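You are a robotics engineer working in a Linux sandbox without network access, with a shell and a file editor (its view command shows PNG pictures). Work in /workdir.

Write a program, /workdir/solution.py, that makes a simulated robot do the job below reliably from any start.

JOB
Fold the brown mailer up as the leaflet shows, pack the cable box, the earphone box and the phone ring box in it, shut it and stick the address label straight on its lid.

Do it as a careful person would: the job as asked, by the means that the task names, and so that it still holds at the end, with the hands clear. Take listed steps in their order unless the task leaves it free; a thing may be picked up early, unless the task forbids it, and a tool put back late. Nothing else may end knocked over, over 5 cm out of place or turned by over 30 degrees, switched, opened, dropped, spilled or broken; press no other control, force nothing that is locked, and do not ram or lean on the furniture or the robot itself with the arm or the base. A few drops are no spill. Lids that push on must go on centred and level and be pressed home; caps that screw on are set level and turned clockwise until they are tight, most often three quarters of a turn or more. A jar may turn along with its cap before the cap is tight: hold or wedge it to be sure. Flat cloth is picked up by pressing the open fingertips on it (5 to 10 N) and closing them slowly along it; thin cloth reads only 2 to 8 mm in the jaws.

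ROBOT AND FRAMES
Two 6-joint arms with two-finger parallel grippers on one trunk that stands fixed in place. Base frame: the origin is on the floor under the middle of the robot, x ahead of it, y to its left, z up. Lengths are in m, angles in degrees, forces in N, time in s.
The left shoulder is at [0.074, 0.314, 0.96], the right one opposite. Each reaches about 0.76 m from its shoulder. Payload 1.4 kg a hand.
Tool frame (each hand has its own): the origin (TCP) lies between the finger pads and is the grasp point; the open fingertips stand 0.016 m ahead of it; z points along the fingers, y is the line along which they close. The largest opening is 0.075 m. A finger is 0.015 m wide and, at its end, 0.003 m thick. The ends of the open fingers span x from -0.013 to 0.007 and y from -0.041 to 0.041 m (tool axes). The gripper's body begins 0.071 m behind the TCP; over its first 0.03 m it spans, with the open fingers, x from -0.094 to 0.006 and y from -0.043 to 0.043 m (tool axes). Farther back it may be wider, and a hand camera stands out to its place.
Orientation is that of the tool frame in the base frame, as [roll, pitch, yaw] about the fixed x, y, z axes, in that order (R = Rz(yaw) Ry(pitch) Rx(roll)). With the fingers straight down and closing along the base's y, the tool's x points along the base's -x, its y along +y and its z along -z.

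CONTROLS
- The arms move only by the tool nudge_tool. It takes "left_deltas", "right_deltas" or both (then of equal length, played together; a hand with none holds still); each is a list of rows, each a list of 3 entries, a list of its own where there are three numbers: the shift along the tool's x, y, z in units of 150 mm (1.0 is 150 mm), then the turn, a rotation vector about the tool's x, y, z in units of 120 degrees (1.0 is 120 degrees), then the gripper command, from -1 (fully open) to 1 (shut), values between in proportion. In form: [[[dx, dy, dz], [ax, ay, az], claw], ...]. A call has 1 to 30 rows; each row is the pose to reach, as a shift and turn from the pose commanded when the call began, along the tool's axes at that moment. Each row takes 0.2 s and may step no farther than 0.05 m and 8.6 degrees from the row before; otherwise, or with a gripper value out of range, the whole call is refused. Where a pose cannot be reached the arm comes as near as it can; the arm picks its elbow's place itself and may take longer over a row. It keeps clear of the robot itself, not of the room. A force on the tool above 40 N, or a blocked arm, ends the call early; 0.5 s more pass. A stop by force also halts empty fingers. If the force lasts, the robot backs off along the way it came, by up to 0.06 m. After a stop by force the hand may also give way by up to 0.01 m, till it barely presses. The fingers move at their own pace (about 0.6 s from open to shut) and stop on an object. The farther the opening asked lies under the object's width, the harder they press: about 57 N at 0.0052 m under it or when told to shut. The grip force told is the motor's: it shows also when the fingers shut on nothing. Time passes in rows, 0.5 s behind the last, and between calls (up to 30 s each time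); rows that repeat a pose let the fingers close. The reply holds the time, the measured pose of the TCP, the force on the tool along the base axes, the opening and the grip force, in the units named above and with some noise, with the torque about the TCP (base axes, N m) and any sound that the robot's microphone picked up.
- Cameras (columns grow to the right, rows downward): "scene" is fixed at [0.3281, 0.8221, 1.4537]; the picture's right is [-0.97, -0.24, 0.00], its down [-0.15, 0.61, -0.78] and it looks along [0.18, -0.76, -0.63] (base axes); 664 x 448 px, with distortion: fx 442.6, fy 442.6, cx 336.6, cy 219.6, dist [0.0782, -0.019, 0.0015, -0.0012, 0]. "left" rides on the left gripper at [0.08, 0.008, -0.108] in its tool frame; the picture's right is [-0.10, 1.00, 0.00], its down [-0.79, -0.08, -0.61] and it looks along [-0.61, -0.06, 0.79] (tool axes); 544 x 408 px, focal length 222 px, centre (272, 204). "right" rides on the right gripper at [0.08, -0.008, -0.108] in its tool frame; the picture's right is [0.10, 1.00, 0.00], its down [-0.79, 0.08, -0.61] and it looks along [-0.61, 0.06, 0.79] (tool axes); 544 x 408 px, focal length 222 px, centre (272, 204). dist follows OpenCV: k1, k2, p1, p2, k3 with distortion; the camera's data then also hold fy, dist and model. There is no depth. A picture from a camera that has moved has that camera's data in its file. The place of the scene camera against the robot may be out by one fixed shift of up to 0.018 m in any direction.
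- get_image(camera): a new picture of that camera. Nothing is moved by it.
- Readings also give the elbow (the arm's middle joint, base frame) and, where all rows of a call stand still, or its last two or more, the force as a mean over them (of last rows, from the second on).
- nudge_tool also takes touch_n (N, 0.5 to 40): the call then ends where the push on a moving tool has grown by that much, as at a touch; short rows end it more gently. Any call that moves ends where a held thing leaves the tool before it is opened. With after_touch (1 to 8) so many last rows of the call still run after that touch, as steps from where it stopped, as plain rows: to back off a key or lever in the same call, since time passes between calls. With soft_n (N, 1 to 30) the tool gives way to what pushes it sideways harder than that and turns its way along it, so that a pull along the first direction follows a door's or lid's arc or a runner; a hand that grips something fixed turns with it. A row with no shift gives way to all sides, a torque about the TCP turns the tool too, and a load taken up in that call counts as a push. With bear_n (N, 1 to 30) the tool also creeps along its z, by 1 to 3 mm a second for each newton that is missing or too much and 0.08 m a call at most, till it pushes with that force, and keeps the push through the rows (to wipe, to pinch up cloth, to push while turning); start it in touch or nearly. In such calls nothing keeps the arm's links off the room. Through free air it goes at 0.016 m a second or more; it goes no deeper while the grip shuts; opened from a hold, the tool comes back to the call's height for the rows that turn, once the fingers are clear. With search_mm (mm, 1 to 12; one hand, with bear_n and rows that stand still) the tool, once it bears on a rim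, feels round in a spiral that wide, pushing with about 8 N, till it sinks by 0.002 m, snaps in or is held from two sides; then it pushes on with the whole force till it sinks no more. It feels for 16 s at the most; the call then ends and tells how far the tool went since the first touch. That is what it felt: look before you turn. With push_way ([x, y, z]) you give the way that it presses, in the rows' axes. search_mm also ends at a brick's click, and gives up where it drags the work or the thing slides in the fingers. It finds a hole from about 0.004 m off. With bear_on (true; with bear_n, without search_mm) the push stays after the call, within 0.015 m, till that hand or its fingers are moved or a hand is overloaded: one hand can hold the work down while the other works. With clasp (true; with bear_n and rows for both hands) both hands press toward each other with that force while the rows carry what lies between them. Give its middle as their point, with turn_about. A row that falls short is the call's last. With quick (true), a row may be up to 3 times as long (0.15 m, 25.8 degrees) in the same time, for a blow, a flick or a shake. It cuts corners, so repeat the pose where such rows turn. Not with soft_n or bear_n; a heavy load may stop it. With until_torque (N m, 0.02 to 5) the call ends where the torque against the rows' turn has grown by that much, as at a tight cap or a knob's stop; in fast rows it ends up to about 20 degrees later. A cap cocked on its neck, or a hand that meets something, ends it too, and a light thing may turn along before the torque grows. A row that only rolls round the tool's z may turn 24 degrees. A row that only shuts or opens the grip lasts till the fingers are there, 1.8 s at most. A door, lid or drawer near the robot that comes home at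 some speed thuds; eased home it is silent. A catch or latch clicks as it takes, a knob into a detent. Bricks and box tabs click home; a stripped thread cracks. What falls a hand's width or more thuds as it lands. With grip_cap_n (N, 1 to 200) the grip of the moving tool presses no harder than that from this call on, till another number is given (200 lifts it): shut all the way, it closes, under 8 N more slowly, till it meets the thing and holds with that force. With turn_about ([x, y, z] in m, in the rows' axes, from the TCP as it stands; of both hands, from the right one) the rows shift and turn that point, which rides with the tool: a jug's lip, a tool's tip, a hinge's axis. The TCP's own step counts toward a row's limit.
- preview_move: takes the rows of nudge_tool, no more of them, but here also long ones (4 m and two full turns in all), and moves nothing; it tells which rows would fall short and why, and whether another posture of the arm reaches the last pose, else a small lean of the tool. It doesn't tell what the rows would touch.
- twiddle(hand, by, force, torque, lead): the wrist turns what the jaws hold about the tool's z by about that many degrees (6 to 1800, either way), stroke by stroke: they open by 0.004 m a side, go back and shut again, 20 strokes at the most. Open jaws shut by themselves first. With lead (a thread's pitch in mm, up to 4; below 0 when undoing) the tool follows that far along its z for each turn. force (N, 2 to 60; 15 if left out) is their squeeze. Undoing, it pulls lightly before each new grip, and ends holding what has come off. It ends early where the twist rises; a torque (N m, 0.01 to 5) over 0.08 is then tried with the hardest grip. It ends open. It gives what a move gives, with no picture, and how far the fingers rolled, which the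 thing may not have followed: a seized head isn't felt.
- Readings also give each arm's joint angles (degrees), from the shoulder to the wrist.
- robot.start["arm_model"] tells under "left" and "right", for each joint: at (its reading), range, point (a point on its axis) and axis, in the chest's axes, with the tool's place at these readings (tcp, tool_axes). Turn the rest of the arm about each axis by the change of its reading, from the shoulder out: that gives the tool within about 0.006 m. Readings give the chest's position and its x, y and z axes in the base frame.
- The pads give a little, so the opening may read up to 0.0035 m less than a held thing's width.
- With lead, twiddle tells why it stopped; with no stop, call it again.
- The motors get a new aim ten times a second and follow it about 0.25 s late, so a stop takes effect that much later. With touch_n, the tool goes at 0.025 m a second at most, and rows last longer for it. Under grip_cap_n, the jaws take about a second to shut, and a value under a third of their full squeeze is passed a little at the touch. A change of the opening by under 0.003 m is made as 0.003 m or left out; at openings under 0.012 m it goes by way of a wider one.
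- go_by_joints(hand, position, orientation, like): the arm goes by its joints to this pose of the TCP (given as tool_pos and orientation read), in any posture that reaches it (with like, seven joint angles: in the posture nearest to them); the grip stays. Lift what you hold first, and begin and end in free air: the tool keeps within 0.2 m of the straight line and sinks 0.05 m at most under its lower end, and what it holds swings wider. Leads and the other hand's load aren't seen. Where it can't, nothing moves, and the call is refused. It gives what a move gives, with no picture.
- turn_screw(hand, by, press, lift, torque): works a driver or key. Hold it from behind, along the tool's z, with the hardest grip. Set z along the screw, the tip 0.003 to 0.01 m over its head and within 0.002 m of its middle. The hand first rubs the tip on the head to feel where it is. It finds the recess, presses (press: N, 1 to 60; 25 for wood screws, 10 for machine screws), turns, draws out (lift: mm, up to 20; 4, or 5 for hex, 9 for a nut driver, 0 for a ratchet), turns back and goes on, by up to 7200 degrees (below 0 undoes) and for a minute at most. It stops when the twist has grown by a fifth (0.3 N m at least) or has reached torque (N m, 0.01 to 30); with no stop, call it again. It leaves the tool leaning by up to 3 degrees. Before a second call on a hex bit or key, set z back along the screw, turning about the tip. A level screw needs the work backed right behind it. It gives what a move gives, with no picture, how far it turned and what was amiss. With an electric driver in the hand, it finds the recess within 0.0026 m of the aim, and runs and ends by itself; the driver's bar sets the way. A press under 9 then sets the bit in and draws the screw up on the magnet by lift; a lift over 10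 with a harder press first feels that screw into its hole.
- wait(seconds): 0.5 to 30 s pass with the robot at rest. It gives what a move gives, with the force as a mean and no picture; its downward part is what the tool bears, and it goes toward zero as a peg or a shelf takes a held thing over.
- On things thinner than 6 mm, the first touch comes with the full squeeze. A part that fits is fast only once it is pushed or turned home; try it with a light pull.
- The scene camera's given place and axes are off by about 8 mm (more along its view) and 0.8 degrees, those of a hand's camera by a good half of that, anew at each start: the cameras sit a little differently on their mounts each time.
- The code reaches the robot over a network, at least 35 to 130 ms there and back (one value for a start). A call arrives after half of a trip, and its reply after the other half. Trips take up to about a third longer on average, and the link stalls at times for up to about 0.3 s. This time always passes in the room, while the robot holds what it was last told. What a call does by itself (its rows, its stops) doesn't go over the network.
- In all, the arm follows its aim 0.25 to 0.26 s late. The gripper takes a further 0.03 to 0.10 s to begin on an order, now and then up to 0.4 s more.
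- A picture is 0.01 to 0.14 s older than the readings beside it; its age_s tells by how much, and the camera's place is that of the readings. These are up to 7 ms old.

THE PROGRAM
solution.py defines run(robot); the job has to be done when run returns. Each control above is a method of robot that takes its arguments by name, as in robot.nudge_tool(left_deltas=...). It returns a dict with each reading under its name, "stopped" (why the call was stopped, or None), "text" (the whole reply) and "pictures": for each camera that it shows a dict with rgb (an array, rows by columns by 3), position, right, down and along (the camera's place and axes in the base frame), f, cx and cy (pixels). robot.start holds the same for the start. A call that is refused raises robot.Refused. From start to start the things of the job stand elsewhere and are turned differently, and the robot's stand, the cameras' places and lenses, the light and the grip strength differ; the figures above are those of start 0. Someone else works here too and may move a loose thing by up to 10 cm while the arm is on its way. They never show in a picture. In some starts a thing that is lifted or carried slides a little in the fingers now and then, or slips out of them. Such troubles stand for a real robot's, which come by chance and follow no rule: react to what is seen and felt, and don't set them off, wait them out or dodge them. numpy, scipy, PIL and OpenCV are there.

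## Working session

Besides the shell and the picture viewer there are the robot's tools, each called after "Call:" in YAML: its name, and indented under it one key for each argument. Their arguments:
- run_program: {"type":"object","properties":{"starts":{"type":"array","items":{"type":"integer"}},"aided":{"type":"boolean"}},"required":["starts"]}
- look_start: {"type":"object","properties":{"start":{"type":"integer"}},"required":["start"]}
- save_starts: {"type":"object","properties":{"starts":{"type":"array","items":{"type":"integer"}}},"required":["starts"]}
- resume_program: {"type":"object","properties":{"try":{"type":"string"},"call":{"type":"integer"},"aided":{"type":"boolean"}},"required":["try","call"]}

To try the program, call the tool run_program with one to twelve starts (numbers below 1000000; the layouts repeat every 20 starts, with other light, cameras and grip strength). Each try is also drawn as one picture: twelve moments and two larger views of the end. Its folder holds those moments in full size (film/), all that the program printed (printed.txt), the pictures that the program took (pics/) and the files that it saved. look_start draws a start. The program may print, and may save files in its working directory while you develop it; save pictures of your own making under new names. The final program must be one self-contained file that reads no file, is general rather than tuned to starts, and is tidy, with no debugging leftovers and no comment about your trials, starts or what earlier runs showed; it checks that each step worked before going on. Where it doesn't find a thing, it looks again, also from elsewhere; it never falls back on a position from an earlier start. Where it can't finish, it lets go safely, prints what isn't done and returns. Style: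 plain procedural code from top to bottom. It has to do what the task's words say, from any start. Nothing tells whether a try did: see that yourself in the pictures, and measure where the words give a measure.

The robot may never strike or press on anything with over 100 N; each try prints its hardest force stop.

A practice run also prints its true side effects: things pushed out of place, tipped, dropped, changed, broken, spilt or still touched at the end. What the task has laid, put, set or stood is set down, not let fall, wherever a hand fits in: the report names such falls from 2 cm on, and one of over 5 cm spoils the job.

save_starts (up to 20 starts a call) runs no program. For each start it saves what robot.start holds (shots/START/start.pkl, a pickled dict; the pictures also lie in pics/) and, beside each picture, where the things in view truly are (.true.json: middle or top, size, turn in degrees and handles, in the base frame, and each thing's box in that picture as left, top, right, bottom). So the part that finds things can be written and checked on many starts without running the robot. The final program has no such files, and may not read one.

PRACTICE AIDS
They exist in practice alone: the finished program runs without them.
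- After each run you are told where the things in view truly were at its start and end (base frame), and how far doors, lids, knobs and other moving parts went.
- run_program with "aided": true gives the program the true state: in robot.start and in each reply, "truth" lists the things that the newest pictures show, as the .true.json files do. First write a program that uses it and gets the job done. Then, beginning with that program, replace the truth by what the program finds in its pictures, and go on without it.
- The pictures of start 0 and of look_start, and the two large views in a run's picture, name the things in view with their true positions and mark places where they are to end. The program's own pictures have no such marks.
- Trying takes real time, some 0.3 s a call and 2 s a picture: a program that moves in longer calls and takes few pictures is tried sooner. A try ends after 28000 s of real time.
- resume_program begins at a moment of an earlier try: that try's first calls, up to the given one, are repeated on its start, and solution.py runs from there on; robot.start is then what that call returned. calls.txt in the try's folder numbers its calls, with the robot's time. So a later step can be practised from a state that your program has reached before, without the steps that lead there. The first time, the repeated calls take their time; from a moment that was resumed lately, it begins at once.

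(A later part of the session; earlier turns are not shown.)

```bash
cd /workdir; ls; cat lib.py; cat solution.py
```

```text
__pycache__
bound.pkl
box.py
c1.py
c2.py
c3.py
c4.py
c5.py
cal.py
cal_10.json
cal_7.json
d1.py
d2.py
d3.py
d4.py
d5.py
d6.py
dev.py
dr.sh
dry.py
e1.py
e2.py
fit0.py
geo.py
geo0.py
k1.py
kin.py
lib.py
mont.py
pics
rect.py
runs
shots
solution.py
sph.npy
st
start0
steps.py
steps_old.py
t1.py
t2.py
t3.pkl
t3.py
t4.pkl
t4.py
t5.pkl
t5.py
t6.py
t7.py
t8.py
tex.npy
v
import numpy as np, re, pickle, os, glob, json, itertools
from kin import *
from cal import fk,qof,mount,crease_obs,crease_res,least_squares
from geo import boxes,sat,BODY,TABLE,sub,KJ
import box
from box import on,frames,held
np.set_printoptions(precision=3,suppress=True,linewidth=200)
H=('left','right'); SG={'left':-1,'right':1}; OTHER={'left':'right','right':'left'}
DOWN=rpy([180,0,180]); TIP=np.array([0,0,16.]); GP=np.array([0,0,4.])
class S: pass
class D: robot=None; dry=False; shots=[]
class Trouble(Exception): pass
NAMES={'front wall':'fw','back wall':'bw','lid':'lid','tuck flap':'tuck'}
for s in('left','right'):
    for a,b in(('front ear','fe'),('back ear','be'),('outer wall','ow'),('wall top','wt'),('inner wall','iw'),('lid wing','wing')): NAMES[s+' '+a]=s[0]+b
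def call(name,**k):
    r=getattr(D.robot,name)(**k); S.n+=1; note(r); return r
def note(r):
    if 'left_tool_pos' in r: S.read={k:v for k,v in r.items() if k not in('pictures','truth')}
    new={NAMES.get(t['name'][13:],t['name']):dict(t,t=S.read['clock']) for t in r.get('truth',[])}; S.truth.update(new)
    if 'brown mailer' in new and new['brown mailer']['tilt']<2:
        b=new['brown mailer']; Rb=rot([0,0,1],b['yaw'])
        for n,kids,e in(('bw',('lid','lbe','rbe'),(0,1,0)),('fw',('lfe','rfe'),(0,-1,0)),('low',('lwt',),(-1,0,0)),('row',('rwt',),(1,0,0))):
            k=next((k for k in kids if k in new),None)
            if n not in new and k:
                p=Rb.T@(np.array(new[k]['pivot'])-b['centre'])*1000; S.truth[n]=dict(t=S.read['clock'],now=(np.degrees(np.arctan2(p[2],p@e-(51.5 if e[1] else 88.3)))+90)%360-90)
def meas(h): return np.array(S.read[h+'_tool_pos']),rpy(S.read[h+'_orientation'])
def init(robot,key):
    D.robot=robot; D.key=key
    if robot.start['clock']>0.5:
        f=max(glob.glob('/workdir/st/%s_*.pkl'%key),key=lambda f:(abs(float(f[:-4].split('_')[-1])-robot.start['clock'])<.26,os.path.getmtime(f)))
        for k,v in pickle.load(open(f,'rb')).items(): setattr(S,k,v)
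        print('resumed',f,robot.start['clock']); note(robot.start); return
    S.n=0;S.truth={};S.step=0;S.a={};S.off={h:np.zeros(6) for h in H}; note(robot.start)
    S.cmd={h:meas(h) for h in H}; S.w={h:75. for h in H}; S.pose={}
    t=S.truth['brown mailer']; S.c=np.array(t['centre'][:2]+[.75]); S.Rm=rot([0,0,1],t['yaw'])
def mark(name):
    if D.dry: print('==',name); return
    call('wait',seconds=.5); print('== before',name,'call',S.n)
    pickle.dump({k:v for k,v in vars(S).items() if k[0]!='_'},open('/workdir/st/%s_%.2f.pkl'%(D.key,S.read['clock']),'wb'))
def mori(head=0,pitch=0,lean=0): return rot([0,0,1],90+head)@rot([1,0,0],lean)@rot([0,1,0],-pitch)@DOWN
def fA(w): return np.array([0,-w/2,16.])
def fB(w): return np.array([0,w/2,16.])
def world(p,R,tip): return S.c+S.Rm@(np.array(p,float)-R@tip)/1000,S.Rm@R
def W(h,p,R,w=None,tip=TIP,F=(0,0,0),M=(0,0,0)):
    """command that brings the point tip of the hand to p and loads it with F and M"""
    pw,Rw=world(p,R,tip); q=aik(h,pw,Rw)
    if q is None: raise Trouble('%s hand cannot reach %s'%(h,np.round(p)))
    _,_,P,A,_=fk(h,q,True); tau=np.cross(A,pw+Rw@tip/1000-P)@(S.Rm@np.array(F,float))+A@(S.Rm@np.array(M,float))
    return fk(h,q-S.off[h]+np.degrees(tau/KJ))+(w,(pw,Rw))
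def compliance(h,p,R,tip):
    pw,Rw=world(p,R,tip); _,_,P,A,_=fk(h,aik(h,pw,Rw),True); J=S.Rm.T@np.cross(A,pw+Rw@tip/1000-P).T; return 1000*(J/KJ)@J.T
def dense(p0,R0,w0,wps,step,ang):
    out=[]
    for wp in wps:
        p,R=wp[:2]; w=w0 if wp[2] is None else wp[2]
        rv=Rot.from_matrix(R0.T@R).as_rotvec(degrees=True)
        n=int(max(1,np.ceil(np.linalg.norm(p-p0)*1000/step),np.ceil(np.linalg.norm(rv)/ang)))
        out+=[(p0+(p-p0)*k/n,R0@Rot.from_rotvec(rv*k/n,degrees=True).as_matrix(),w) for k in range(1,n+1)]
        p0,R0,w0=p,R,w
    return out
def audit(P):
    m=dict(slack=99,body=99,hands=99)
    for k in range(max(map(len,P.values()))):
        at={h:P[h][k] if h in P else S.cmd[h]+(S.w[h],) for h in H}; sl={h:slack(h,*at[h][:2]) for h in H}
        m['slack']=min(m['slack'],*[sl[h] for h in P])
        if min(sl.values())<-50: continue
        B={h:boxes(h,*at[h]) for h in H}
        m['hands']=min(m['hands'],sat(B['left'],B['right'])); m['body']=min(m['body'],*[sat(sub(B[h],slice(0,9)),BODY) for h in P])
    return m
def move(left=None,right=None,step=30,ang=7,**kw):
    I={h:w for h,w in(('left',left),('right',right)) if w}
    P={h:dense(*S.cmd[h],S.w[h],w,step,ang) for h,w in I.items()}; n=max(map(len,P.values()))
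    for h in P: P[h]+=[P[h][-1]]*(n-len(P[h]))
    m=audit(P)
    if m['slack']<3 or min(m['body'],m['hands'])<5: print('  !!',list(P),{k:round(float(v)) for k,v in m.items()})
    i=0
    while i<n:
        j=min(n,i+30)
        for h in P:
            j=next((k for k in range(i,j) if np.trace(S.cmd[h][1].T@P[h][k][1])<0.15),j)
        a={h+'_deltas':[[(S.cmd[h][1].T@(p-S.cmd[h][0])/.15).tolist(),(Rot.from_matrix(S.cmd[h][1].T@R).as_rotvec(degrees=True)/120).tolist(),float(1-w/37.5)] for p,R,w in P[h][i:j]] for h in P}
        if not D.dry:
            if min(m['body'],m['hands'])<5 or m['slack']<3:
                t=call('preview_move',**a)['text']
                if 'fall short' in t: raise Trouble(t[:200])
            r=call('nudge_tool',**a,**kw)
            extra={k:r[k] for k in r if not k.startswith(('left_','right_','chest','stopped')) and k not in('text','clock','truth','pictures') and 'allow' not in k and 'stops so far' not in k}
            if extra: print('   extra:',extra)
            if r['stopped'] and 'left the tool' in r['stopped']:
                print('   ',r['stopped'][:60]); k=i+int(re.search(r'row (\d+)',r['stopped']).group(1))-1
                for h in P: S.cmd[h]=meas(h); P[h]=dense(*S.cmd[h],S.w[h],P[h][k:],step+1,ang+.5)
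                i,n=0,max(map(len,P.values()))
                for h in P: P[h]+=[P[h][-1]]*(n-len(P[h]))
                continue
            if r['stopped'] or 'out of reach' in r['text']: raise Trouble('stopped: %s'%r['stopped'])
        for h in P: S.cmd[h]=P[h][j-1][:2]; S.w[h]=P[h][j-1][2]
        i=j
    for h in I: S.pose[h]=I[h][-1][3]
def go(h,*wps,**kw): move(**{h:list(wps)},**kw)
def true(h): return S.pose[h] if D.dry else fk(h,qof(S.read,h)+S.off[h])
def at(h,tip=TIP):
    p,R=true(h); return S.Rm.T@((p-S.c)*1000+R@tip)
def ori(h): return S.Rm.T@true(h)[1]
def force(h): return S.Rm.T@np.array(S.read[h+'_ft_force'])
def snap(*cams,tag=''):
    if D.dry: return
    for c in cams:
        pic=call('get_image',camera=c)['pictures'][c]
        D.shots.append(dict(cam=c,tag=tag,pic=pic,read=dict(S.read),truth=dict(S.truth),c=S.c,Rm=S.Rm,a=dict(S.a),off=dict(S.off)))
    return pic
def dump(): pickle.dump(D.shots,open('shots.pkl','wb'))
def rep(h,tag='',tip=TIP):
    if D.dry: return
    t=S.truth['brown mailer']; old=lambda t:'' if t['t']==S.read['clock'] else '?'
    print(tag,h[0],*np.round(at(h,tip)).astype(int),'F',*np.round(force(h)).astype(int),'w%.1f'%(S.read[h+'_gripper_width']*1000),'|',*np.round(S.Rm.T@(np.array(t['centre'])-S.c)*1000).astype(int),'%.0f'%t['yaw'],str(t['tilt'])+old(t),'|',*['%s=%.0f%s'%(n,t['now'],old(t)) for n,t in sorted(S.truth.items()) if n in box.PAN and abs(t['now'])>1.5 and (not S.watch or n in S.watch)])
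S.watch=()
def look(*cams,**expect):
    S.a.update(expect)
    if D.dry: return
    snap(*(cams or('scene','left','right')),tag='look'); t=S.truth['brown mailer']
    S.Rm=rot([0,0,1],t['yaw']); S.c=np.array(t['centre'][:2]+[.75])
    if 'rock' in expect: S.a['rock']=t['tilt']; S.c+=S.Rm[:,1]*.0515*(np.cos(np.radians(t['tilt']))-1)
    S.a.update({n:t['now'] for n,t in S.truth.items() if n in box.PAN and t['t']==S.read['clock']})
def absolute(h,p,R,w=None): return fk(h,aik(h,np.array(p),R)-S.off[h])+(w,(np.array(p),R))
def park(*hs): move(**{h:[absolute(h,(.27,-.33*SG[h],1.0),rot([0,0,1],30*SG[h])@DOWN)] for h in hs},step=45,ang=8)
def calibrate(key): S.off={h:np.array(v) for h,v in json.load(open('/workdir/cal_%s.json'%key)).items()}
def runsteps(robot,key,steps):
    init(robot,key)
    try:
        for k,f in enumerate(steps):
            if k<S.step: continue
            S.step=k; mark(f.__name__); f()
        S.step=len(steps); mark('end')
    except Trouble as e: print('TROUBLE',e)
    snap('scene','left','right'); dump()
def room(h,wp,w,others=(),states=(),skip=()):
    """margins (mm) of a command: joints, robot's body, other hand, table, card"""
    m=[3*slack(h,*wp[:2])]
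    if m[0]<0: return m
    b=boxes(h,*wp[:2],w); p,R=wp[3]
    return m+[sat(sub(b,slice(0,9)),BODY),min([sat(b,o) for o in others],default=99),2*sat(sub(boxes(h,p,R,w),slice(2,None)),TABLE),
              min([2*armgap(h,p,R,w,F)[0] for F in states],default=99)]
def armgap(h,p,R,w,F):
    """gap (mm) between the card and the arm behind the fingers"""
    c,A,e=sub(boxes(h,p,R,w),slice(2,None)); P=box.sheet(F)@S.Rm.T+1000*S.c
    d=(abs(np.einsum('kni,kij->knj',P-c[:,None],A))-e[:,None]).max(2).min(1); return d.min(),d.argmin()+2
def check(tag,h,wp,w,other=None,**a):
    if not D.dry: return
    F=frames(**{**S.a,**a}); o=OTHER[h]; p,R=wp[3]; P=(box.fingers(w)@R.T+(p-S.c)*1000)@S.Rm
    m=room(h,wp,w,[boxes(o,*(other or S.cmd[o])[:2],S.w[o])])
    print('  ',tag,'slack %.0f'%(m[0]/3),*(['body %.0f hands %.0f table %.0f'%(m[1],m[2],m[3]/2),'card %.0f(%d)'%armgap(h,p,R,w,F),'fingers',*['%s:%.0f'%(n,d) for n in box.PAN for d in[box.pdist(P,n,F).min()] if d<10]] if m[0]>0 else []))
def best(options,margins,label=''):
    def score(o):
        try: m=margins(o)
        except Trouble: return -99,[]
        return min(m)+.02*np.minimum(m,40).sum(),m
    (s,m),o=max(((score(o),o) for o in options),key=lambda t:t[0][0]); print('  best',label,o,np.round(m)); return o
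def shapes(h,wps,w): return [boxes(h,*wp[:2],w) for wp in wps]
def load(h,tip=TIP):
    """force and moment that the hand exerts at tip, from how far the joints trail their command"""
    if D.dry: return np.zeros(3),np.zeros(3)
    q=qof(S.read,h); p,R,P,A,_=fk(h,q,True); J=np.c_[np.cross(A,p+R@tip/1000-P),A]
    w=np.linalg.solve(J.T@J+1e-5*np.eye(6),J.T@(KJ*np.radians(aik(h,*S.cmd[h])-q))); return S.Rm.T@w[:3],S.Rm.T@w[3:]

def rest(t):
    if not D.dry: call('wait',seconds=t)
import sys; sys.path.insert(0,'/workdir')
from steps import *
def run(robot): runsteps(robot,'10',[square,tucklift,tuckpush,backfold,rock,frontfold,backpress,frontpush]+side('left'))
```

```bash
cd /workdir; cat steps.py; cat box.py
```

```text
from lib import *
X,Y,Z=np.eye(3)
def pin(h,x,y,R,N,F=(0,0),Mz=0,w=0,high=90):
    """press the fingertips on the card"""
    p=np.array([x,y,3.]); go(h,W(h,p+high*Z-50*R[:,2]*[1,1,0],R,w),W(h,p+12*Z,R),step=40); a=at(h)-p; go(h,W(h,p,R,F=-3*Z),step=4)
    b=at(h)-p; p=at(h); go(h,W(h,p,R,F=(*F,-N),M=Mz*Z),step=12); rep(h,'pin %s %s'%(a.round(),b.round()))
def slide(h,x,y,turn):
    p,R=at(h),ori(h); c0,R0,y0=S.c,S.Rm,yaw(); c1=np.array([x,y,.75]); way=(c1-c0)*1000+(rot(Z,turn)-R0)@p; path=[W(h,p,R,F=-7*Z)]
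    for t in np.linspace(0,1,6)[1:]:
        S.c=c0+t*(c1-c0); S.Rm=rot(Z,y0+t*(turn-y0)); path.append(W(h,p,R,F=-7*Z+4*S.Rm.T@way/(np.linalg.norm(way)+3)))
    go(h,*path,step=12); p=at(h); go(h,W(h,p,ori(h),F=-12*Z),step=12); rep(h,'slid')
def unpin(h,up=80):
    p,R=at(h),ori(h); go(h,W(h,p+3*Z,R),W(h,p+up*Z-50*R[:,2]*[1,1,0],R),step=25)
def yaw(): return np.degrees(np.arctan2(S.Rm[1,0],S.Rm[0,0]))
def drag(x,y,turn):
    R={h:mori(45*SG[h],20,0) for h in H}; p={h:np.array([100.*SG[h],10,3]) for h in H}
    move(**{h:[W(h,p[h]+90*Z,R[h],0),W(h,p[h]+12*Z,R[h])] for h in H},step=40)
    move(**{h:[W(h,p[h],R[h],F=-8*Z)] for h in H},step=4); p={h:at(h) for h in H}
    c0,R0,y0=S.c,S.Rm,yaw(); c1=np.array([x,y,.75]); path={h:[] for h in H}
    way={h:(c1-c0)*1000+(rot(Z,turn)-R0)@p[h] for h in H}
    for t in np.linspace(0,1,6)[1:]:
        S.c=c0+t*(c1-c0); S.Rm=rot(Z,y0+t*(turn-y0))
        for h in H: path[h].append(W(h,p[h],R[h],F=-8*Z+4.5*S.Rm.T@way[h]/(np.linalg.norm(way[h])+3)))
    move(**path,step=12); rep('left'); rep('right'); move(**{h:[W(h,at(h)+3*Z,R[h]),W(h,at(h)+90*Z,R[h])] for h in H},step=25); park(*H); look(); rep('right','dragged')
def catch(h,edge,inw,R,w,tip,pre,gap=7):
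    """plant the tip outside an edge and load it against the edge; returns the table's level"""
    edge=np.array([*edge,0.]); inw=np.array([*inw,0.]); p=edge-gap*inw
    go(h,W(h,p+70*Z,R,w,tip),W(h,p+9*Z,R,w,tip),step=40); go(h,W(h,p-4*Z,R,w,tip),step=4); edge[2]=at(h,tip)[2] if not D.dry else 3
    C=compliance(h,edge,R,tip); go(h,W(h,edge,R,w,tip,inw*pre-Z*(C[2]@inw*pre+3)/C[2,2]),step=8); rep(h,'catch',tip)
    return edge[2]
def spring(a): return np.clip(np.minimum(a,20+.23*(a-20)),0,40)
def square(): calibrate(D.key); park(*H); look(); drag(.335,-.04,-90); print(S.c)
def hold(h,spots,N,F,path,states,Mz=0,ww=0,high=90,heads=(0,45,90)):
    """pin the card at one of the spots, clear of the other hand's path and of the card's states"""
    others=shapes(OTHER[h],path,ww); states=[frames(**{**S.a,**a}) for a in states]
    skip=[n for n in box.PAN if all(F_[n][0][2,2]>.98 and abs(F_[n][1][2])<8 for F_ in states)]
    R=lambda o:mori(o[1]*SG[h],o[2],o[3]*SG[h])
    o=best([o for o in itertools.product(spots,heads,(5,15,25,35),(0,-15,15,30)) if o[3]==0 or o[0][2:]==(0,)],lambda o:room(h,W(h,(*o[0][:2],3),R(o),F=(*F,-N)),(*o[0],75)[2],others,states,skip),'pin')
    pin(h,*o[0][:2],R(o),N,F,Mz,(*o[0],75)[2],high)
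def chain(a): return dict(bw=a,lid=min(9,.55*a),tuck=0)
def tuckarc(a,R,w,pre,t,dz=0,x=72.5,z=1.5):
    p=on('tuck',x,228,z,**chain(a)); r=p-[x,51.5,1.5]
    return W('right',p+dz*Z,R,w,fA(w),-pre*X+t*np.cross(X,r)/np.linalg.norm(r))
def backarc(a,f): return touch('right','tuck',(45,228),chain(a) if f else dict(bw=a),mori(0,np.clip(20-a/5,-5,20),50),f,side=-f*X)
def tucklift(pre=5.5):
    h='right'; w=60; A=fA(w); p0=best((10,15,20,25,30),lambda p:room(h,tuckarc(0,mori(0,p,8),w,pre,0),w)[:1]+[60-p]); R=lambda a:mori(0,p0+min(a,22),8); angs=range(5,31,5)
    hold('left',[(-45,38)],30,(pre/2,0),[tuckarc(a,R(a),w,pre,.5) for a in(0,30)],[chain(30)],-.5,60,heads=(0,))
    z0=catch(h,(72.5,228),(-1,0),R(0),w,A,pre); go(h,tuckarc(0,R(0),w,pre,0,z0-1.5),step=5)
    go(h,*[tuckarc(a,R(a),w,pre,.5,z0-1.5) for a in angs],step=25); rest(10); snap('scene'); rep(h,'up',A)
    go(h,tuckarc(30,R(30),w,-5,0)); unpin('left'); look('scene','right',bw=15); rep(h,'off',A)
def tuckpush():
    h='right'; a0=S.a['bw']; p=on('tuck',0,228,**S.a)*[1,1,0]+2*Z; R=mori(0,20-a0/5,50); go(h,W(h,p+[100,0,70],R,0))
    hold('left',[(-65,0,55)],24,(0,1),[backarc(a,1) for a in(50,78)],[chain(80)])
    go(h,W(h,p+[88,0,0],R),W(h,p+[48,0,0],R),step=12); rep(h,'in')
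    go(h,*[backarc(a,1) for a in np.linspace(a0+12,78,6)],step=25); rest(10); snap('scene'); rep(h,'held')
    go(h,*[backarc(a,0) for a in(60,45,28)],step=40); unpin('left'); look('scene','right',bw=48); rep(h,'off')
def backfold():
    h='right'; hold('left',[(-175,10),(-190,10)],22,(0,1),[backarc(136,1)],[chain(a) for a in(90,110,125,137)],.1,heads=(90,))
    go(h,*[backarc(a,1) for a in np.linspace(S.a['bw'],136,7)],step=30); rest(15); snap('scene'); rep(h,'held')
    go(h,*[backarc(a,0) for a in(115,90,62)],step=40); go(h,W(h,at(h)+[70,0,0],ori(h))); look('scene','right',bw=78); rep(h,'off')
def backpress():
    h='right'; R=mori(30,0,30); hold('left',[(-175,0),(-190,0)],24,(0,0),[backarc(130,1),wallhold(h)],[chain(a) for a in(90,110,125,137,155)],0,heads=(90,))
    S.a['fw']=65; wallfree(h); look('scene','right',fw=55); rep(h,'free'); a0=S.a['bw']-10
    down=[touch(h,n,(30,v),dict(bw=a),R,f,side=.4*f*rot(X,a)@-Y) for n,v,a,f in(('tuck',228,128,1),('lid',180,129,1),('lid',135,130,1.2),('bw',90,131,2))]
    p=on('tuck',45,228,bw=a0); go(h,W(h,(160,20,170),mori(0,15,40),0),W(h,p+[70,8,0],mori(0,10,50)),backarc(a0,0))
    go(h,*[backarc(a,1) for a in np.linspace(a0+12,120,5)],step=30); go(h,*down,step=15)
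    go(h,*[touch(h,'bw',(30,96),dict(bw=a),R,f) for a,f in((140,6),(150,14),(156,22))],step=8); rest(3); snap('scene'); rep(h,'pressed'); rest(22); snap('scene'); rep(h,'held')
    go(h,*down[::-1],*[backarc(a,0) for a in(115,95,80)],step=25); go(h,W(h,at(h)+[80,0,0],ori(h))); look('scene','right',bw=95); rep(h,'off')
def touch(h,n,xy,a,R,f,w=0,tip=TIP,gap=0,flat=0,side=0,face=1):
    """command that lays the fingers against the outside of panel n at angles a and pushes with f"""
    Rn,t=frames(**{**S.a,**a})[n]; away=-face*Rn[:,2]*[1,1,1-flat]; away/=np.linalg.norm(away)
    p=Rn@(*xy,0)+t+np.arange(50)[:,None]*away; P=box.fingers(w); P=P[P[:,1]*tip[1]>=0]
    Q=(p[:,None]+(P-tip)@R.T-t)@Rn; k=np.argmin(((face*(Q[...,2]-1.5)>-1.5)&(box.outside(Q,n)<0)).any(1))
    return W(h,p[k]+gap*away,R,w,tip,face*f*Rn[:,2]+side)

def rock():
    h='right'; unpin('left'); park('left'); a0=S.a['bw']+.7*S.a['lid']; R=lambda a:mori(0,np.interp(a,(35,85),(28,14)),0)
    def arc(a,v,gap=0):
        wp=touch(h,'tuck',(0,v),dict(bw=a,lid=0),R(a),0,60,gap=gap,face=-1); check(a,h,wp,60,rock=a0-a); return wp
    go(h,W(h,(120,-20,225),mori(0,14,25),60),arc(a0+8,262,35),arc(a0+8,243,5))
    go(h,*[arc(a,np.interp(a,(30,a0),(220,240))) for a in np.linspace(a0,30,6)],step=12)
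    snap('scene'); rep(h,'rocked'); go(h,W(h,at(h)+[40,0,110],R(30)),W(h,(150,0,250),mori(60,20,0))); look('scene','right',rock=75); rep(h,'over')
def wallhold(h,w=0,F=(0,0,0),back=0,**a):
    """hand on the front wall, near its own end"""
    s=SG[h]; p,R=held('fw',50*s,-96,-90+38*s,s,**{**S.a,**a}); wp=W(h,p-back*R[:,2],R,w,GP,F); check(a,h,wp,w,**a); return wp
def wallgrip(h):
    go(h,wallhold(h,50,back=75),wallhold(h,50),step=25); go(h,*[wallhold(h,0)]*3); rep(h,'grip',GP)
def wallfree(h): go(h,*[wallhold(h,40)]*2,wallhold(h,40,back=75),step=20)
def frontfold():
    h='right'; wallgrip(h)
    go(h,wallhold(h,rock=58),step=15); c0,c1=S.c,np.array([.42,S.c[1],.75]); y0=yaw()
    for r,f,t in((50,14,0),(40,32,.1),(30,48,.35),(20,64,.6),(10,80,.85),(0,100,1)):
        S.c=c0+t*(c1-c0); S.Rm=rot(Z,y0+t*(-90-y0)); go(h,wallhold(h,F=-1.5*Z,rock=r,fw=f),step=12)
    S.a.update(rock=0,fw=100); rest(3); c=S.c; look('scene','right'); rep(h,'down %s'%(S.c-c),GP)
def frontpush():
    h='right'; R=mori(90,20,-20)
    def arc(a,f,gap=0):
        wp=touch(h,'fw',(10,-92),dict(fw=a),R,f,gap=gap); check(a,h,wp,0,fw=a); return wp
    a0=S.a['fw']; go(h,W(h,(170,-30,180),mori(45,15,20)),W(h,(10,-115,85),R,0),arc(a0,0,14),step=15)
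    go(h,*[arc(a,3+a/45) for a in np.linspace(a0+10,135,7)],*[arc(a,f) for a,f in((145,9),(150,16),(156,26))],step=10)
    rest(25); snap('scene'); rep(h,'held'); go(h,*[arc(a,0) for a in(125,100,70)],step=15); go(h,W(h,at(h)+70*Z,R)); unpin('left'); park('left'); look(fw=89); rep(h,'off')
def ear(h,end):
    s=SG[h]; n=h[0]+end+'e'; y=75 if end=='b' else -75
    R=(lambda a:mori(0,np.interp(a,(0,25,70),(12,22,43)),s*np.interp(a,(0,25,70),(50,42,17)))) if end=='b' else (lambda a:mori(0,22,28*s))
    def arc(a,f,gap=0):
        wp=touch(h,n,(116*s,y),{n:a},R(a),f,gap=gap); check((n,a),h,wp,0,**{n:a}); return wp
    a0=S.a[n]; wp=arc(a0,0,12); p=S.Rm.T@((wp[3][0]-S.c)*1000+wp[3][1]@TIP)
    go(h,W(h,p+[75*s,0,70],R(0),0),wp,step=25)
    go(h,*[arc(a,np.interp(a,(90,160),(2,4))) for a in np.linspace(a0+10,166,12)],step=12); snap('scene',h); rep(h,n); rest(15)
    go(h,*[arc(a,0) for a in(130,100,75)],step=15); p=at(h); go(h,W(h,p+[45*s,-15,70],ori(h))); S.a[n]=92; snap('scene',h); rep(h,'off')
def nudge(h):
    s=SG[h]; R=mori(0,10,50*s)
    def arc(a,gap=0):
        wp=touch(h,h[0]+'wing',(103*s,178),dict(bw=a),R,.5*(gap==0),gap=gap); check(a,h,wp,0,bw=a); return wp
    p=on(h[0]+'wing',103*s,178,bw=60); go(h,W(h,(170*s,0,130),R),W(h,p+[65*s,0,10],R),arc(60),*[arc(a) for a in(75,88,100)],step=20)
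    go(h,arc(90),arc(78),step=12); go(h,W(h,at(h)+[70*s,0,20],R)); snap('scene'); rep(h,'nudged')
def ears(h):
    o=OTHER[h]; wallgrip(o)
    if h=='right': wallfree(h)
    go(o,wallhold(o,F=-2*Z,fw=82)); look('scene',fw=82); ear(h,'f'); ear(h,'b'); nudge(h)
def crease(h):
    o=OTHER[h]; s=SG[h]; n=h[0]+'ow'; park(h); f=82 if h=='left' else 88
    go(o,*[wallhold(o,F=-1.5*Z,roll=k*s,fw=f,**{n:k}) for k in(10,20,30,40)],step=12); rest(10); snap('scene'); rep(o,'rolled',GP)
    go(o,*[wallhold(o,F=-2*Z,roll=k*s,fw=f if k else 91,**{n:22}) for k in(28,15,0)],step=15); look('scene',h,fw=90,**{n:22}); rep(o,'level',GP)
def sidelift(h):
    s=SG[h]; n=h[0]; a0=S.a[n+'ow']; R=lambda a:mori(0,np.interp(a,(20,70),(10,28)),s*np.interp(a,(20,90),(48,20)))
    def arc(a,f,gap=0):
        wp=touch(h,n+'iw',(192*s,-15),{n+'ow':a},R(a),f,gap=gap); check(a,h,wp,0,**{n+'ow':a}); return wp
    p=on(n+'iw',192*s,-15,**S.a); go(h,W(h,p+[50*s,0,90],R(a0),0),W(h,(p[0]+50*s,-15,max(p[2]-22,6)),R(a0)),W(h,(p[0],-15,max(p[2]-22,6)),R(a0)),step=25)
    go(h,*[arc(a,1) for a in np.linspace(a0+8,88,7)],step=15); S.a[n+'ow']=88; snap('scene',h); rep(h,'up')
def sideroll(h):
    s=SG[h]; n=h[0]; o=OTHER[h]; inner=fB if s>0 else fA; S.watch=(n+'ow',n+'wt',n+'iw','bw','fw',n+'be',n+'fe')
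    for b in(0,20,40,60,80,95):
        a={n+'ow':90,n+'wt':b/2,n+'iw':b/2}; w=66
        wp=touch(h,n+'iw',(193*s,-5),a,mori(0,33,s*np.interp(b,(20,90),(20,10))),2.5,w,inner(w)); check((b,w),h,wp,w,**a); go(h,wp,step=10)
    snap('scene',o); rep(h,b,inner(w))
    for x,z,w,fz in((55,55,38,4),(64,50,27,5),(68,40,23,5),(68,25,23,4),(73,22,17,3),(77,22,13,3),(80,22,10,3),(83,22,0,3)):
        wp=W(h,(x*s,-5,z),mori(0,33,s*np.interp(z,(40,55),(0,10))),w,inner(w),(-s,0,-fz)); go(h,wp,wp,step=6)
        if w in(27,17,13,10,0): snap('scene',o); rep(h,(x,z,w),inner(w))
    rest(3); snap(h); go(h,*[W(h,(80*s,-5,25),mori(0,33,0),40)]*2); snap('scene',h,o); rep(h,'opened'); S.a.update({n+'ow':90,n+'wt':90,n+'iw':90}); S.watch=()
def step(f,*a):
    g=lambda:f(*a); g.__name__=' '.join([f.__name__,*a]); return g
def side(h): return [step(f,h) for f in(ears,crease,sidelift,sideroll)]
import numpy as np
from kin import rot
def mirror(P): return P+[(-x,y) for x,y in P[::-1]]
PAN={'base':(None,None,None,mirror([(88.3,-51.5),(88.3,51.5)])),
 'fw':('base',(0,-51.5),(-1,0),mirror([(85,-51.5),(85,-109.5)])),
 'bw':('base',(0,51.5),(1,0),mirror([(85,51.5),(85,109.3)])),
 'lid':('bw',(0,109.3),(1,0),mirror([(77,109.3),(77,209)])),
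 'tuck':('lid',(0,209),(1,0),mirror([(73.3,209),(72,243),(66,256),(52,261.5)]))}
for s,n in((1,'r'),(-1,'l')):
    ear=[(85,108),(105.6,106),(131.3,91.8),(132.5,60.5),(128,54.5),(85,54.5)]
    PAN[n+'be']=('bw',(85*s,0),(0,-s),[(x*s,y) for x,y in ear])
    PAN[n+'fe']=('fw',(85*s,0),(0,-s),[(x*s,-y) for x,y in ear])
    PAN[n+'ow']=('base',(88.3*s,0),(0,-s),[(88.3*s,-53.2),(146.4*s,-53.2),(146.4*s,53.2),(88.3*s,53.2)])
    PAN[n+'wt']=(n+'ow',(146.4*s,0),(0,-s),[(146.4*s,-49),(153.1*s,-49),(153.1*s,49),(146.4*s,49)])
    PAN[n+'iw']=(n+'wt',(153.1*s,0),(0,-s),[(153.1*s,-49),(208.6*s,-46.6),(208.6*s,46.6),(153.1*s,49)])
    PAN[n+'wing']=('lid',(76.8*s,0),(0,-s),[(x*s,y) for x,y in[(76.8,203),(126,186.6),(126.5,154.5),(112,135),(99,120.5),(86,113),(76.8,111.5)]])
def frames(**a):
    r=rot((-1,0,0),a.get('rock',0)); p=np.array([0,51.5,1.5]); t=p-r@p
    k=a.get('roll',0); q=rot((0,1,0),k); p=np.array([88.3*np.sign(k),0,1.5])
    F={'base':(q@r,q@(t-p)+p+(0,0,a.get('up',0)))}
    for n,(par,p,ax,_) in PAN.items():
        if par:
            r=rot((*ax,0),a.get(n,0)); p=np.array((*p,1.5)); R,t=F[par]; F[n]=(R@r,R@(p-r@p)+t)
    return F
def on(n,x,y,z=1.5,**a):
    R,t=frames(**a)[n]; return R@np.array((x,y,z),float)+t
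def grid(x0,x1,y0,y1,z0,z1,s=9):
    ax=[np.linspace(a,b,int(abs(b-a)/s)+2) for a,b in((x0,x1),(y0,y1),(z0,z1))]
    P=np.stack(np.meshgrid(*ax,indexing='ij'),-1); m=np.ones(P.shape[:3],bool); m[1:-1,1:-1,1:-1]=False
    return P[m]
FZ=np.array([16,13,10,5,-1,-8,-15.5,-24,-33,-43,-53,-70]);FX=np.array([1,-1.5,-6.9,-11.4,-16.8,-23,-29,-36,-44,-53,-62,-80]);FT=np.array([3.2,3.2,3.3,3.6,4.3,5.2,7,10.5,14.5,18.5,22,24])
FING=np.array([(x,y,z) for z,x0,t in zip(FZ,FX,FT) for x in np.linspace(x0,6.5,int((6.5-x0)/7)+2) for y in(0,t*(0.35+0.65*(x-x0)/(6.5-x0)))])
FINE=np.array([(x,y,z) for z in np.arange(16,-70,-2.5) for x0,t in[(np.interp(-z,-FZ,FX),np.interp(-z,-FZ,FT))] for x in np.linspace(x0,6.5,int((6.5-x0)/4)+2) for y in(0,t*(0.35+0.65*(x-x0)/(6.5-x0)))])
def fingers(w): return np.vstack([FINE*[1,-1,1]-[0,w/2,0],FINE+[0,w/2,0]])
def outside(Q,n):
    V=np.array(PAN[n][3]); E=np.roll(V,-1,0)-V
    N=E[:,::-1]*[1,-1]/np.linalg.norm(E,axis=1)[:,None]; N*=np.sign(((V-V.mean(0))*N).sum(1))[:,None]
    return (Q[...,:2]@N.T-(V*N).sum(1)).max(-1)
BULK=np.vstack([grid(-96,8,-44,44,-103,-70),grid(-74,-14,-28,28,-190,-100),grid(62,100,-28,12,-140,-88),grid(0,70,-16,6,-125,-105)])
def cloud(h,w):
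    """finger A, finger B, bulk (tool frame, mm)"""
    return FING*[1,-1,1]-[0,w/2,0],FING+[0,w/2,0],BULK*[1,1 if h=='right' else -1,1]
def pdist(P,n,F):
    R,t=F[n]; Q=(P-t)@R; V=np.array(PAN[n][3]); E=np.roll(V,-1,0)-V
    N=E[:,::-1]*[1,-1]/np.linalg.norm(E,axis=1)[:,None]; N*=np.sign(((V-V.mean(0))*N).sum(1))[:,None]
    d=(Q[:,:2]@N.T-(V*N).sum(1)).max(1)
    return np.hypot(np.maximum(d,0),Q[:,2]-1.5)-1.5
def clear(P,F,skip=()):
    return min((pdist(P,n,F).min(),n) for n in PAN if n not in skip)
def held(n,x,y,az,cam=1,**a):
    """tool pose gripping panel n at flat (x,y); az: flat direction from the grip to the hand's body; cam: side of the camera"""
    b=np.array([np.cos(np.radians(az)),np.sin(np.radians(az)),0]); z=-b; xt=cam*np.cross([0,0,1],b)
    R,t=frames(**a)[n]; return R@np.array((x,y,1.5))+t,R@np.array([xt,np.cross(z,xt),z]).T

def sheet(F,skip=()):
    """points spread over the panels"""
    out=[]
    for n,(R,t) in F.items():
        if n not in skip: out.append(PTS[n]@R.T+t)
    return np.vstack(out)
def spread(n):
    V=np.array(PAN[n][3]); G=np.stack(np.meshgrid(*[np.linspace(a,b,int((b-a)/14)+2) for a,b in zip(V.min(0),V.max(0))]),-1).reshape(-1,2)
    P=np.vstack([G[outside(G,n)<.1],V,(V+np.roll(V,1,0))/2]); return np.c_[P,np.full(len(P),1.5)]
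PTS={n:spread(n) for n in PAN}
```

Call:
resume_program:
  try: "041_start10"
  call: 44
  aided: true

```text
start 10: the program ran to its end; ended at 159 s after 43 calls; force stops 0; side effects: ob box left inner is still touched; picture: runs/055_start10/film.png
truly, at the start (base frame, m): brown mailer middle [0.42, -0.037, 0.751], turned -96.0 degrees; cable box middle [0.519, 0.364, 0.762], turned 41.0 degrees; brown mailer inside top [0.424, -0.037, 0.753], turned -96.0 degrees; earphone box middle [0.568, 0.303, 0.762], turned 33.0 degrees; phone ring box middle [0.616, 0.242, 0.762], turned 44.0 degrees; address label middle [0.511, -0.415, 0.825], turned -90.0 degrees; brown mailer right front ear middle [0.33, -0.135, 0.751], turned to -0.0 degrees (shut 90.0, open 0.0); brown mailer front wall middle [0.34, -0.028, 0.751], turned to 0.0 degrees (shut 90.0, open 0.0); brown mailer right outer wall middle [0.407, -0.153, 0.751], turned to -0.0 degrees (shut 90.0, open 0.0); brown mailer right wall top middle [0.404, -0.185, 0.751], turned to -0.0 degrees (shut 90.0, open 0.0); brown mailer right inner wall middle [0.4, -0.217, 0.751], turned to -0.0 degrees (shut 90.0, open 0.0); brown mailer left front ear middle [0.353, 0.079, 0.751], turned to -0.0 degrees (shut 90.0, open 0.0); brown mailer right back ear middle [0.487, -0.152, 0.751], turned to 0.0 degrees (shut 90.0, open 0.0); brown mailer back wall middle [0.5, -0.045, 0.751], turned to -0.0 degrees (shut 90.0, open 0.0); brown mailer left outer wall middle [0.433, 0.08, 0.751], turned to -0.0 degrees (shut 90.0, open 0.0); brown mailer left wall top middle [0.436, 0.112, 0.751], turned to -0.0 degrees (shut 90.0, open 0.0)
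truly, at the end (base frame, m): brown mailer middle [0.424, -0.038, 0.752], turned -89.0 degrees; cable box middle [0.519, 0.364, 0.762], turned 41.0 degrees; brown mailer inside top [0.428, -0.037, 0.753], turned -89.0 degrees; earphone box middle [0.568, 0.303, 0.762], turned 33.0 degrees; phone ring box middle [0.616, 0.242, 0.762], turned 44.0 degrees; address label middle [0.511, -0.415, 0.825], turned -90.0 degrees; brown mailer left inner wall middle [0.421, 0.144, 0.752], turned to 0.1 degrees (shut 90.0, open 0.0); brown mailer left wall top middle [0.422, 0.112, 0.752], turned to -0.2 degrees (shut 90.0, open 0.0); brown mailer right front ear middle [0.359, -0.146, 0.775], turned to 0.0 degrees (shut 90.0, open 0.0); brown mailer left outer wall middle [0.422, 0.08, 0.752], turned to -0.0 degrees (shut 90.0, open 0.0); brown mailer left back ear middle [0.483, 0.071, 0.777], turned to 0.4 degrees (shut 90.0, open 0.0); brown mailer left front ear middle [0.355, 0.069, 0.774], turned to -1.3 degrees (shut 90.0, open 0.0); brown mailer front wall middle [0.357, -0.038, 0.776], turned to 57.0 degrees (shut 90.0, open 0.0); brown mailer right outer wall middle [0.425, -0.155, 0.752], turned to 0.8 degrees (shut 90.0, open 0.0); brown mailer right wall top middle [0.426, -0.187, 0.752], turned to 0.0 degrees (shut 90.0, open 0.0); brown mailer right inner wall middle [0.426, -0.219, 0.753], turned to -0.0 degrees (shut 90.0, open 0.0)
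truly, parts that move: brown mailer right front ear turns from 90 (shut) to 0 (open) degrees: -0 at the start, -0 to -0 on the way, 0 at the end; brown mailer front wall turns from 90 (shut) to 0 (open) degrees: 0 at the start, -0.3 to 98.2 on the way, 57 at the end; brown mailer right outer wall turns from 90 (shut) to 0 (open) degrees: -0 at the start, -0 to 1.1 on the way, 0.8 at the end; brown mailer right wall top turns from 90 (shut) to 0 (open) degrees: -0 at the start, -0 to -0 on the way, 0 at the end; brown mailer right inner wall turns from 90 (shut) to 0 (open) degrees: -0 at the start, -0 to -0 on the way, -0 at the end; brown mailer left front ear turns from 90 (shut) to 0 (open) degrees: -0 at the start, -1.4 to -0 on the way, -1.3 at the end; brown mailer right back ear turns from 90 (shut) to 0 (open) degrees: 0 at the start, -0.5 to 0.6 on the way, 0.6 at the end; brown mailer back wall turns from 90 (shut) to 0 (open) degrees: -0 at the start, -0 to 78 on the way, 68.9 at the end
resumed /workdir/st/10_83.30.pkl 83.3
== before backfold call 45
  best pin ((-190, 10), 90, 35, 0) [133. 112. 208.  62.  36.]
pin [ 1.  0. 15.] [-2. -4.  1.] l -195 2 1 F -1 3 20 w74.5 | 0 0 2 -91 0 | bw=39 fw=-2
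held r 45 -83 118 F 0 1 0 w0.0 | 0 0 2 -91 0 | bw=135 fw=-2 lid=7
off r 114 153 150 F -1 -1 0 w0.0 | 0 0 2 -91 0 | bw=77 fw=-2
== before rock call 56
rocked r -2 196 91 F -1 1 0 w59.9 | 1 38 50 -91 70 | bw=70
over r 150 -3 249 F -2 1 1 w59.9 | 0 35 50 -91 71 | bw=70?
== before frontfold call 65
grip r 50 2 141 F 1 1 1 w2.5 | 0 36 51 -91 71 | bw=71
down [0.003 0.002 0.   ] r 50 -47 47 F 0 -1 1 w2.5 | 0 0 2 -89 0 | bw=69 fw=98
== before backpress call 78
  best pin ((-190, 0), 90, 35, 0) [133. 152. 190.  62.  36.]
pin [ 1.  3. 15.] [-3. -3.  0.] l -197 -7 -1 F 0 2 23 w74.5 | 1 1 2 -89 0 | bw=69 fw=98
free r 87 -89 88 F 0 0 -1 w39.5 | 0 0 2 -89 0 | bw=68 fw=57
TROUBLE right hand cannot reach [ 45. 170. 136.]
```

```bash
cd /workdir; sed -i 's/np.array(\[.42,S.c\[1\],.75\])/np.array([.385,S.c[1],.75])/' steps.py; cat dry.py dr.sh; ls st | tail -30; grep -n "before" runs/055_start10/printed.txt; ls -t st | head -5
```

```text
import sys,pickle,json,lib,solution
from lib import *
class Mock: pass
m=Mock(); m.start=pickle.load(open('shots/%s/start.pkl'%sys.argv[1],'rb')); m.start['truth']=sum([json.load(open(f))['things'] for f in glob.glob('shots/%s/pics/*.true.json'%sys.argv[1])],[])
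if len(sys.argv)>2:
    m.start['clock']=float(sys.argv[2]); lib.note=lambda r:0
D.dry=True; lib.dump=lambda:0; solution.run(m)
python3 dry.py $1 $2 | awk '{ if ($0 ~ /slack/) { for(i=1;i<=NF;i++){ if(($i=="slack"||$i=="body"||$i=="hands"||$i=="table"||$i=="card") && $(i+1)+0<'${3:-8}') {print; break} } } else print }'
10_230.60.pkl
10_230.80.pkl
10_232.40.pkl
10_243.80.pkl
10_246.40.pkl
10_252.40.pkl
10_253.90.pkl
10_255.30.pkl
10_256.40.pkl
10_263.50.pkl
10_272.40.pkl
10_280.70.pkl
10_281.80.pkl
10_286.30.pkl
10_299.40.pkl
10_310.80.pkl
10_38.60.pkl
10_39.70.pkl
10_45.50.pkl
10_48.40.pkl
10_49.90.pkl
10_51.00.pkl
10_59.30.pkl
10_65.00.pkl
10_66.10.pkl
10_71.80.pkl
10_79.70.pkl
10_83.30.pkl
10_83.70.pkl
10_84.40.pkl
2:== before backfold call 45
7:== before rock call 56
10:== before frontfold call 65
13:== before backpress call 78
10_147.90.pkl
10_130.90.pkl
10_114.30.pkl
10_84.40.pkl
10_155.90.pkl
```

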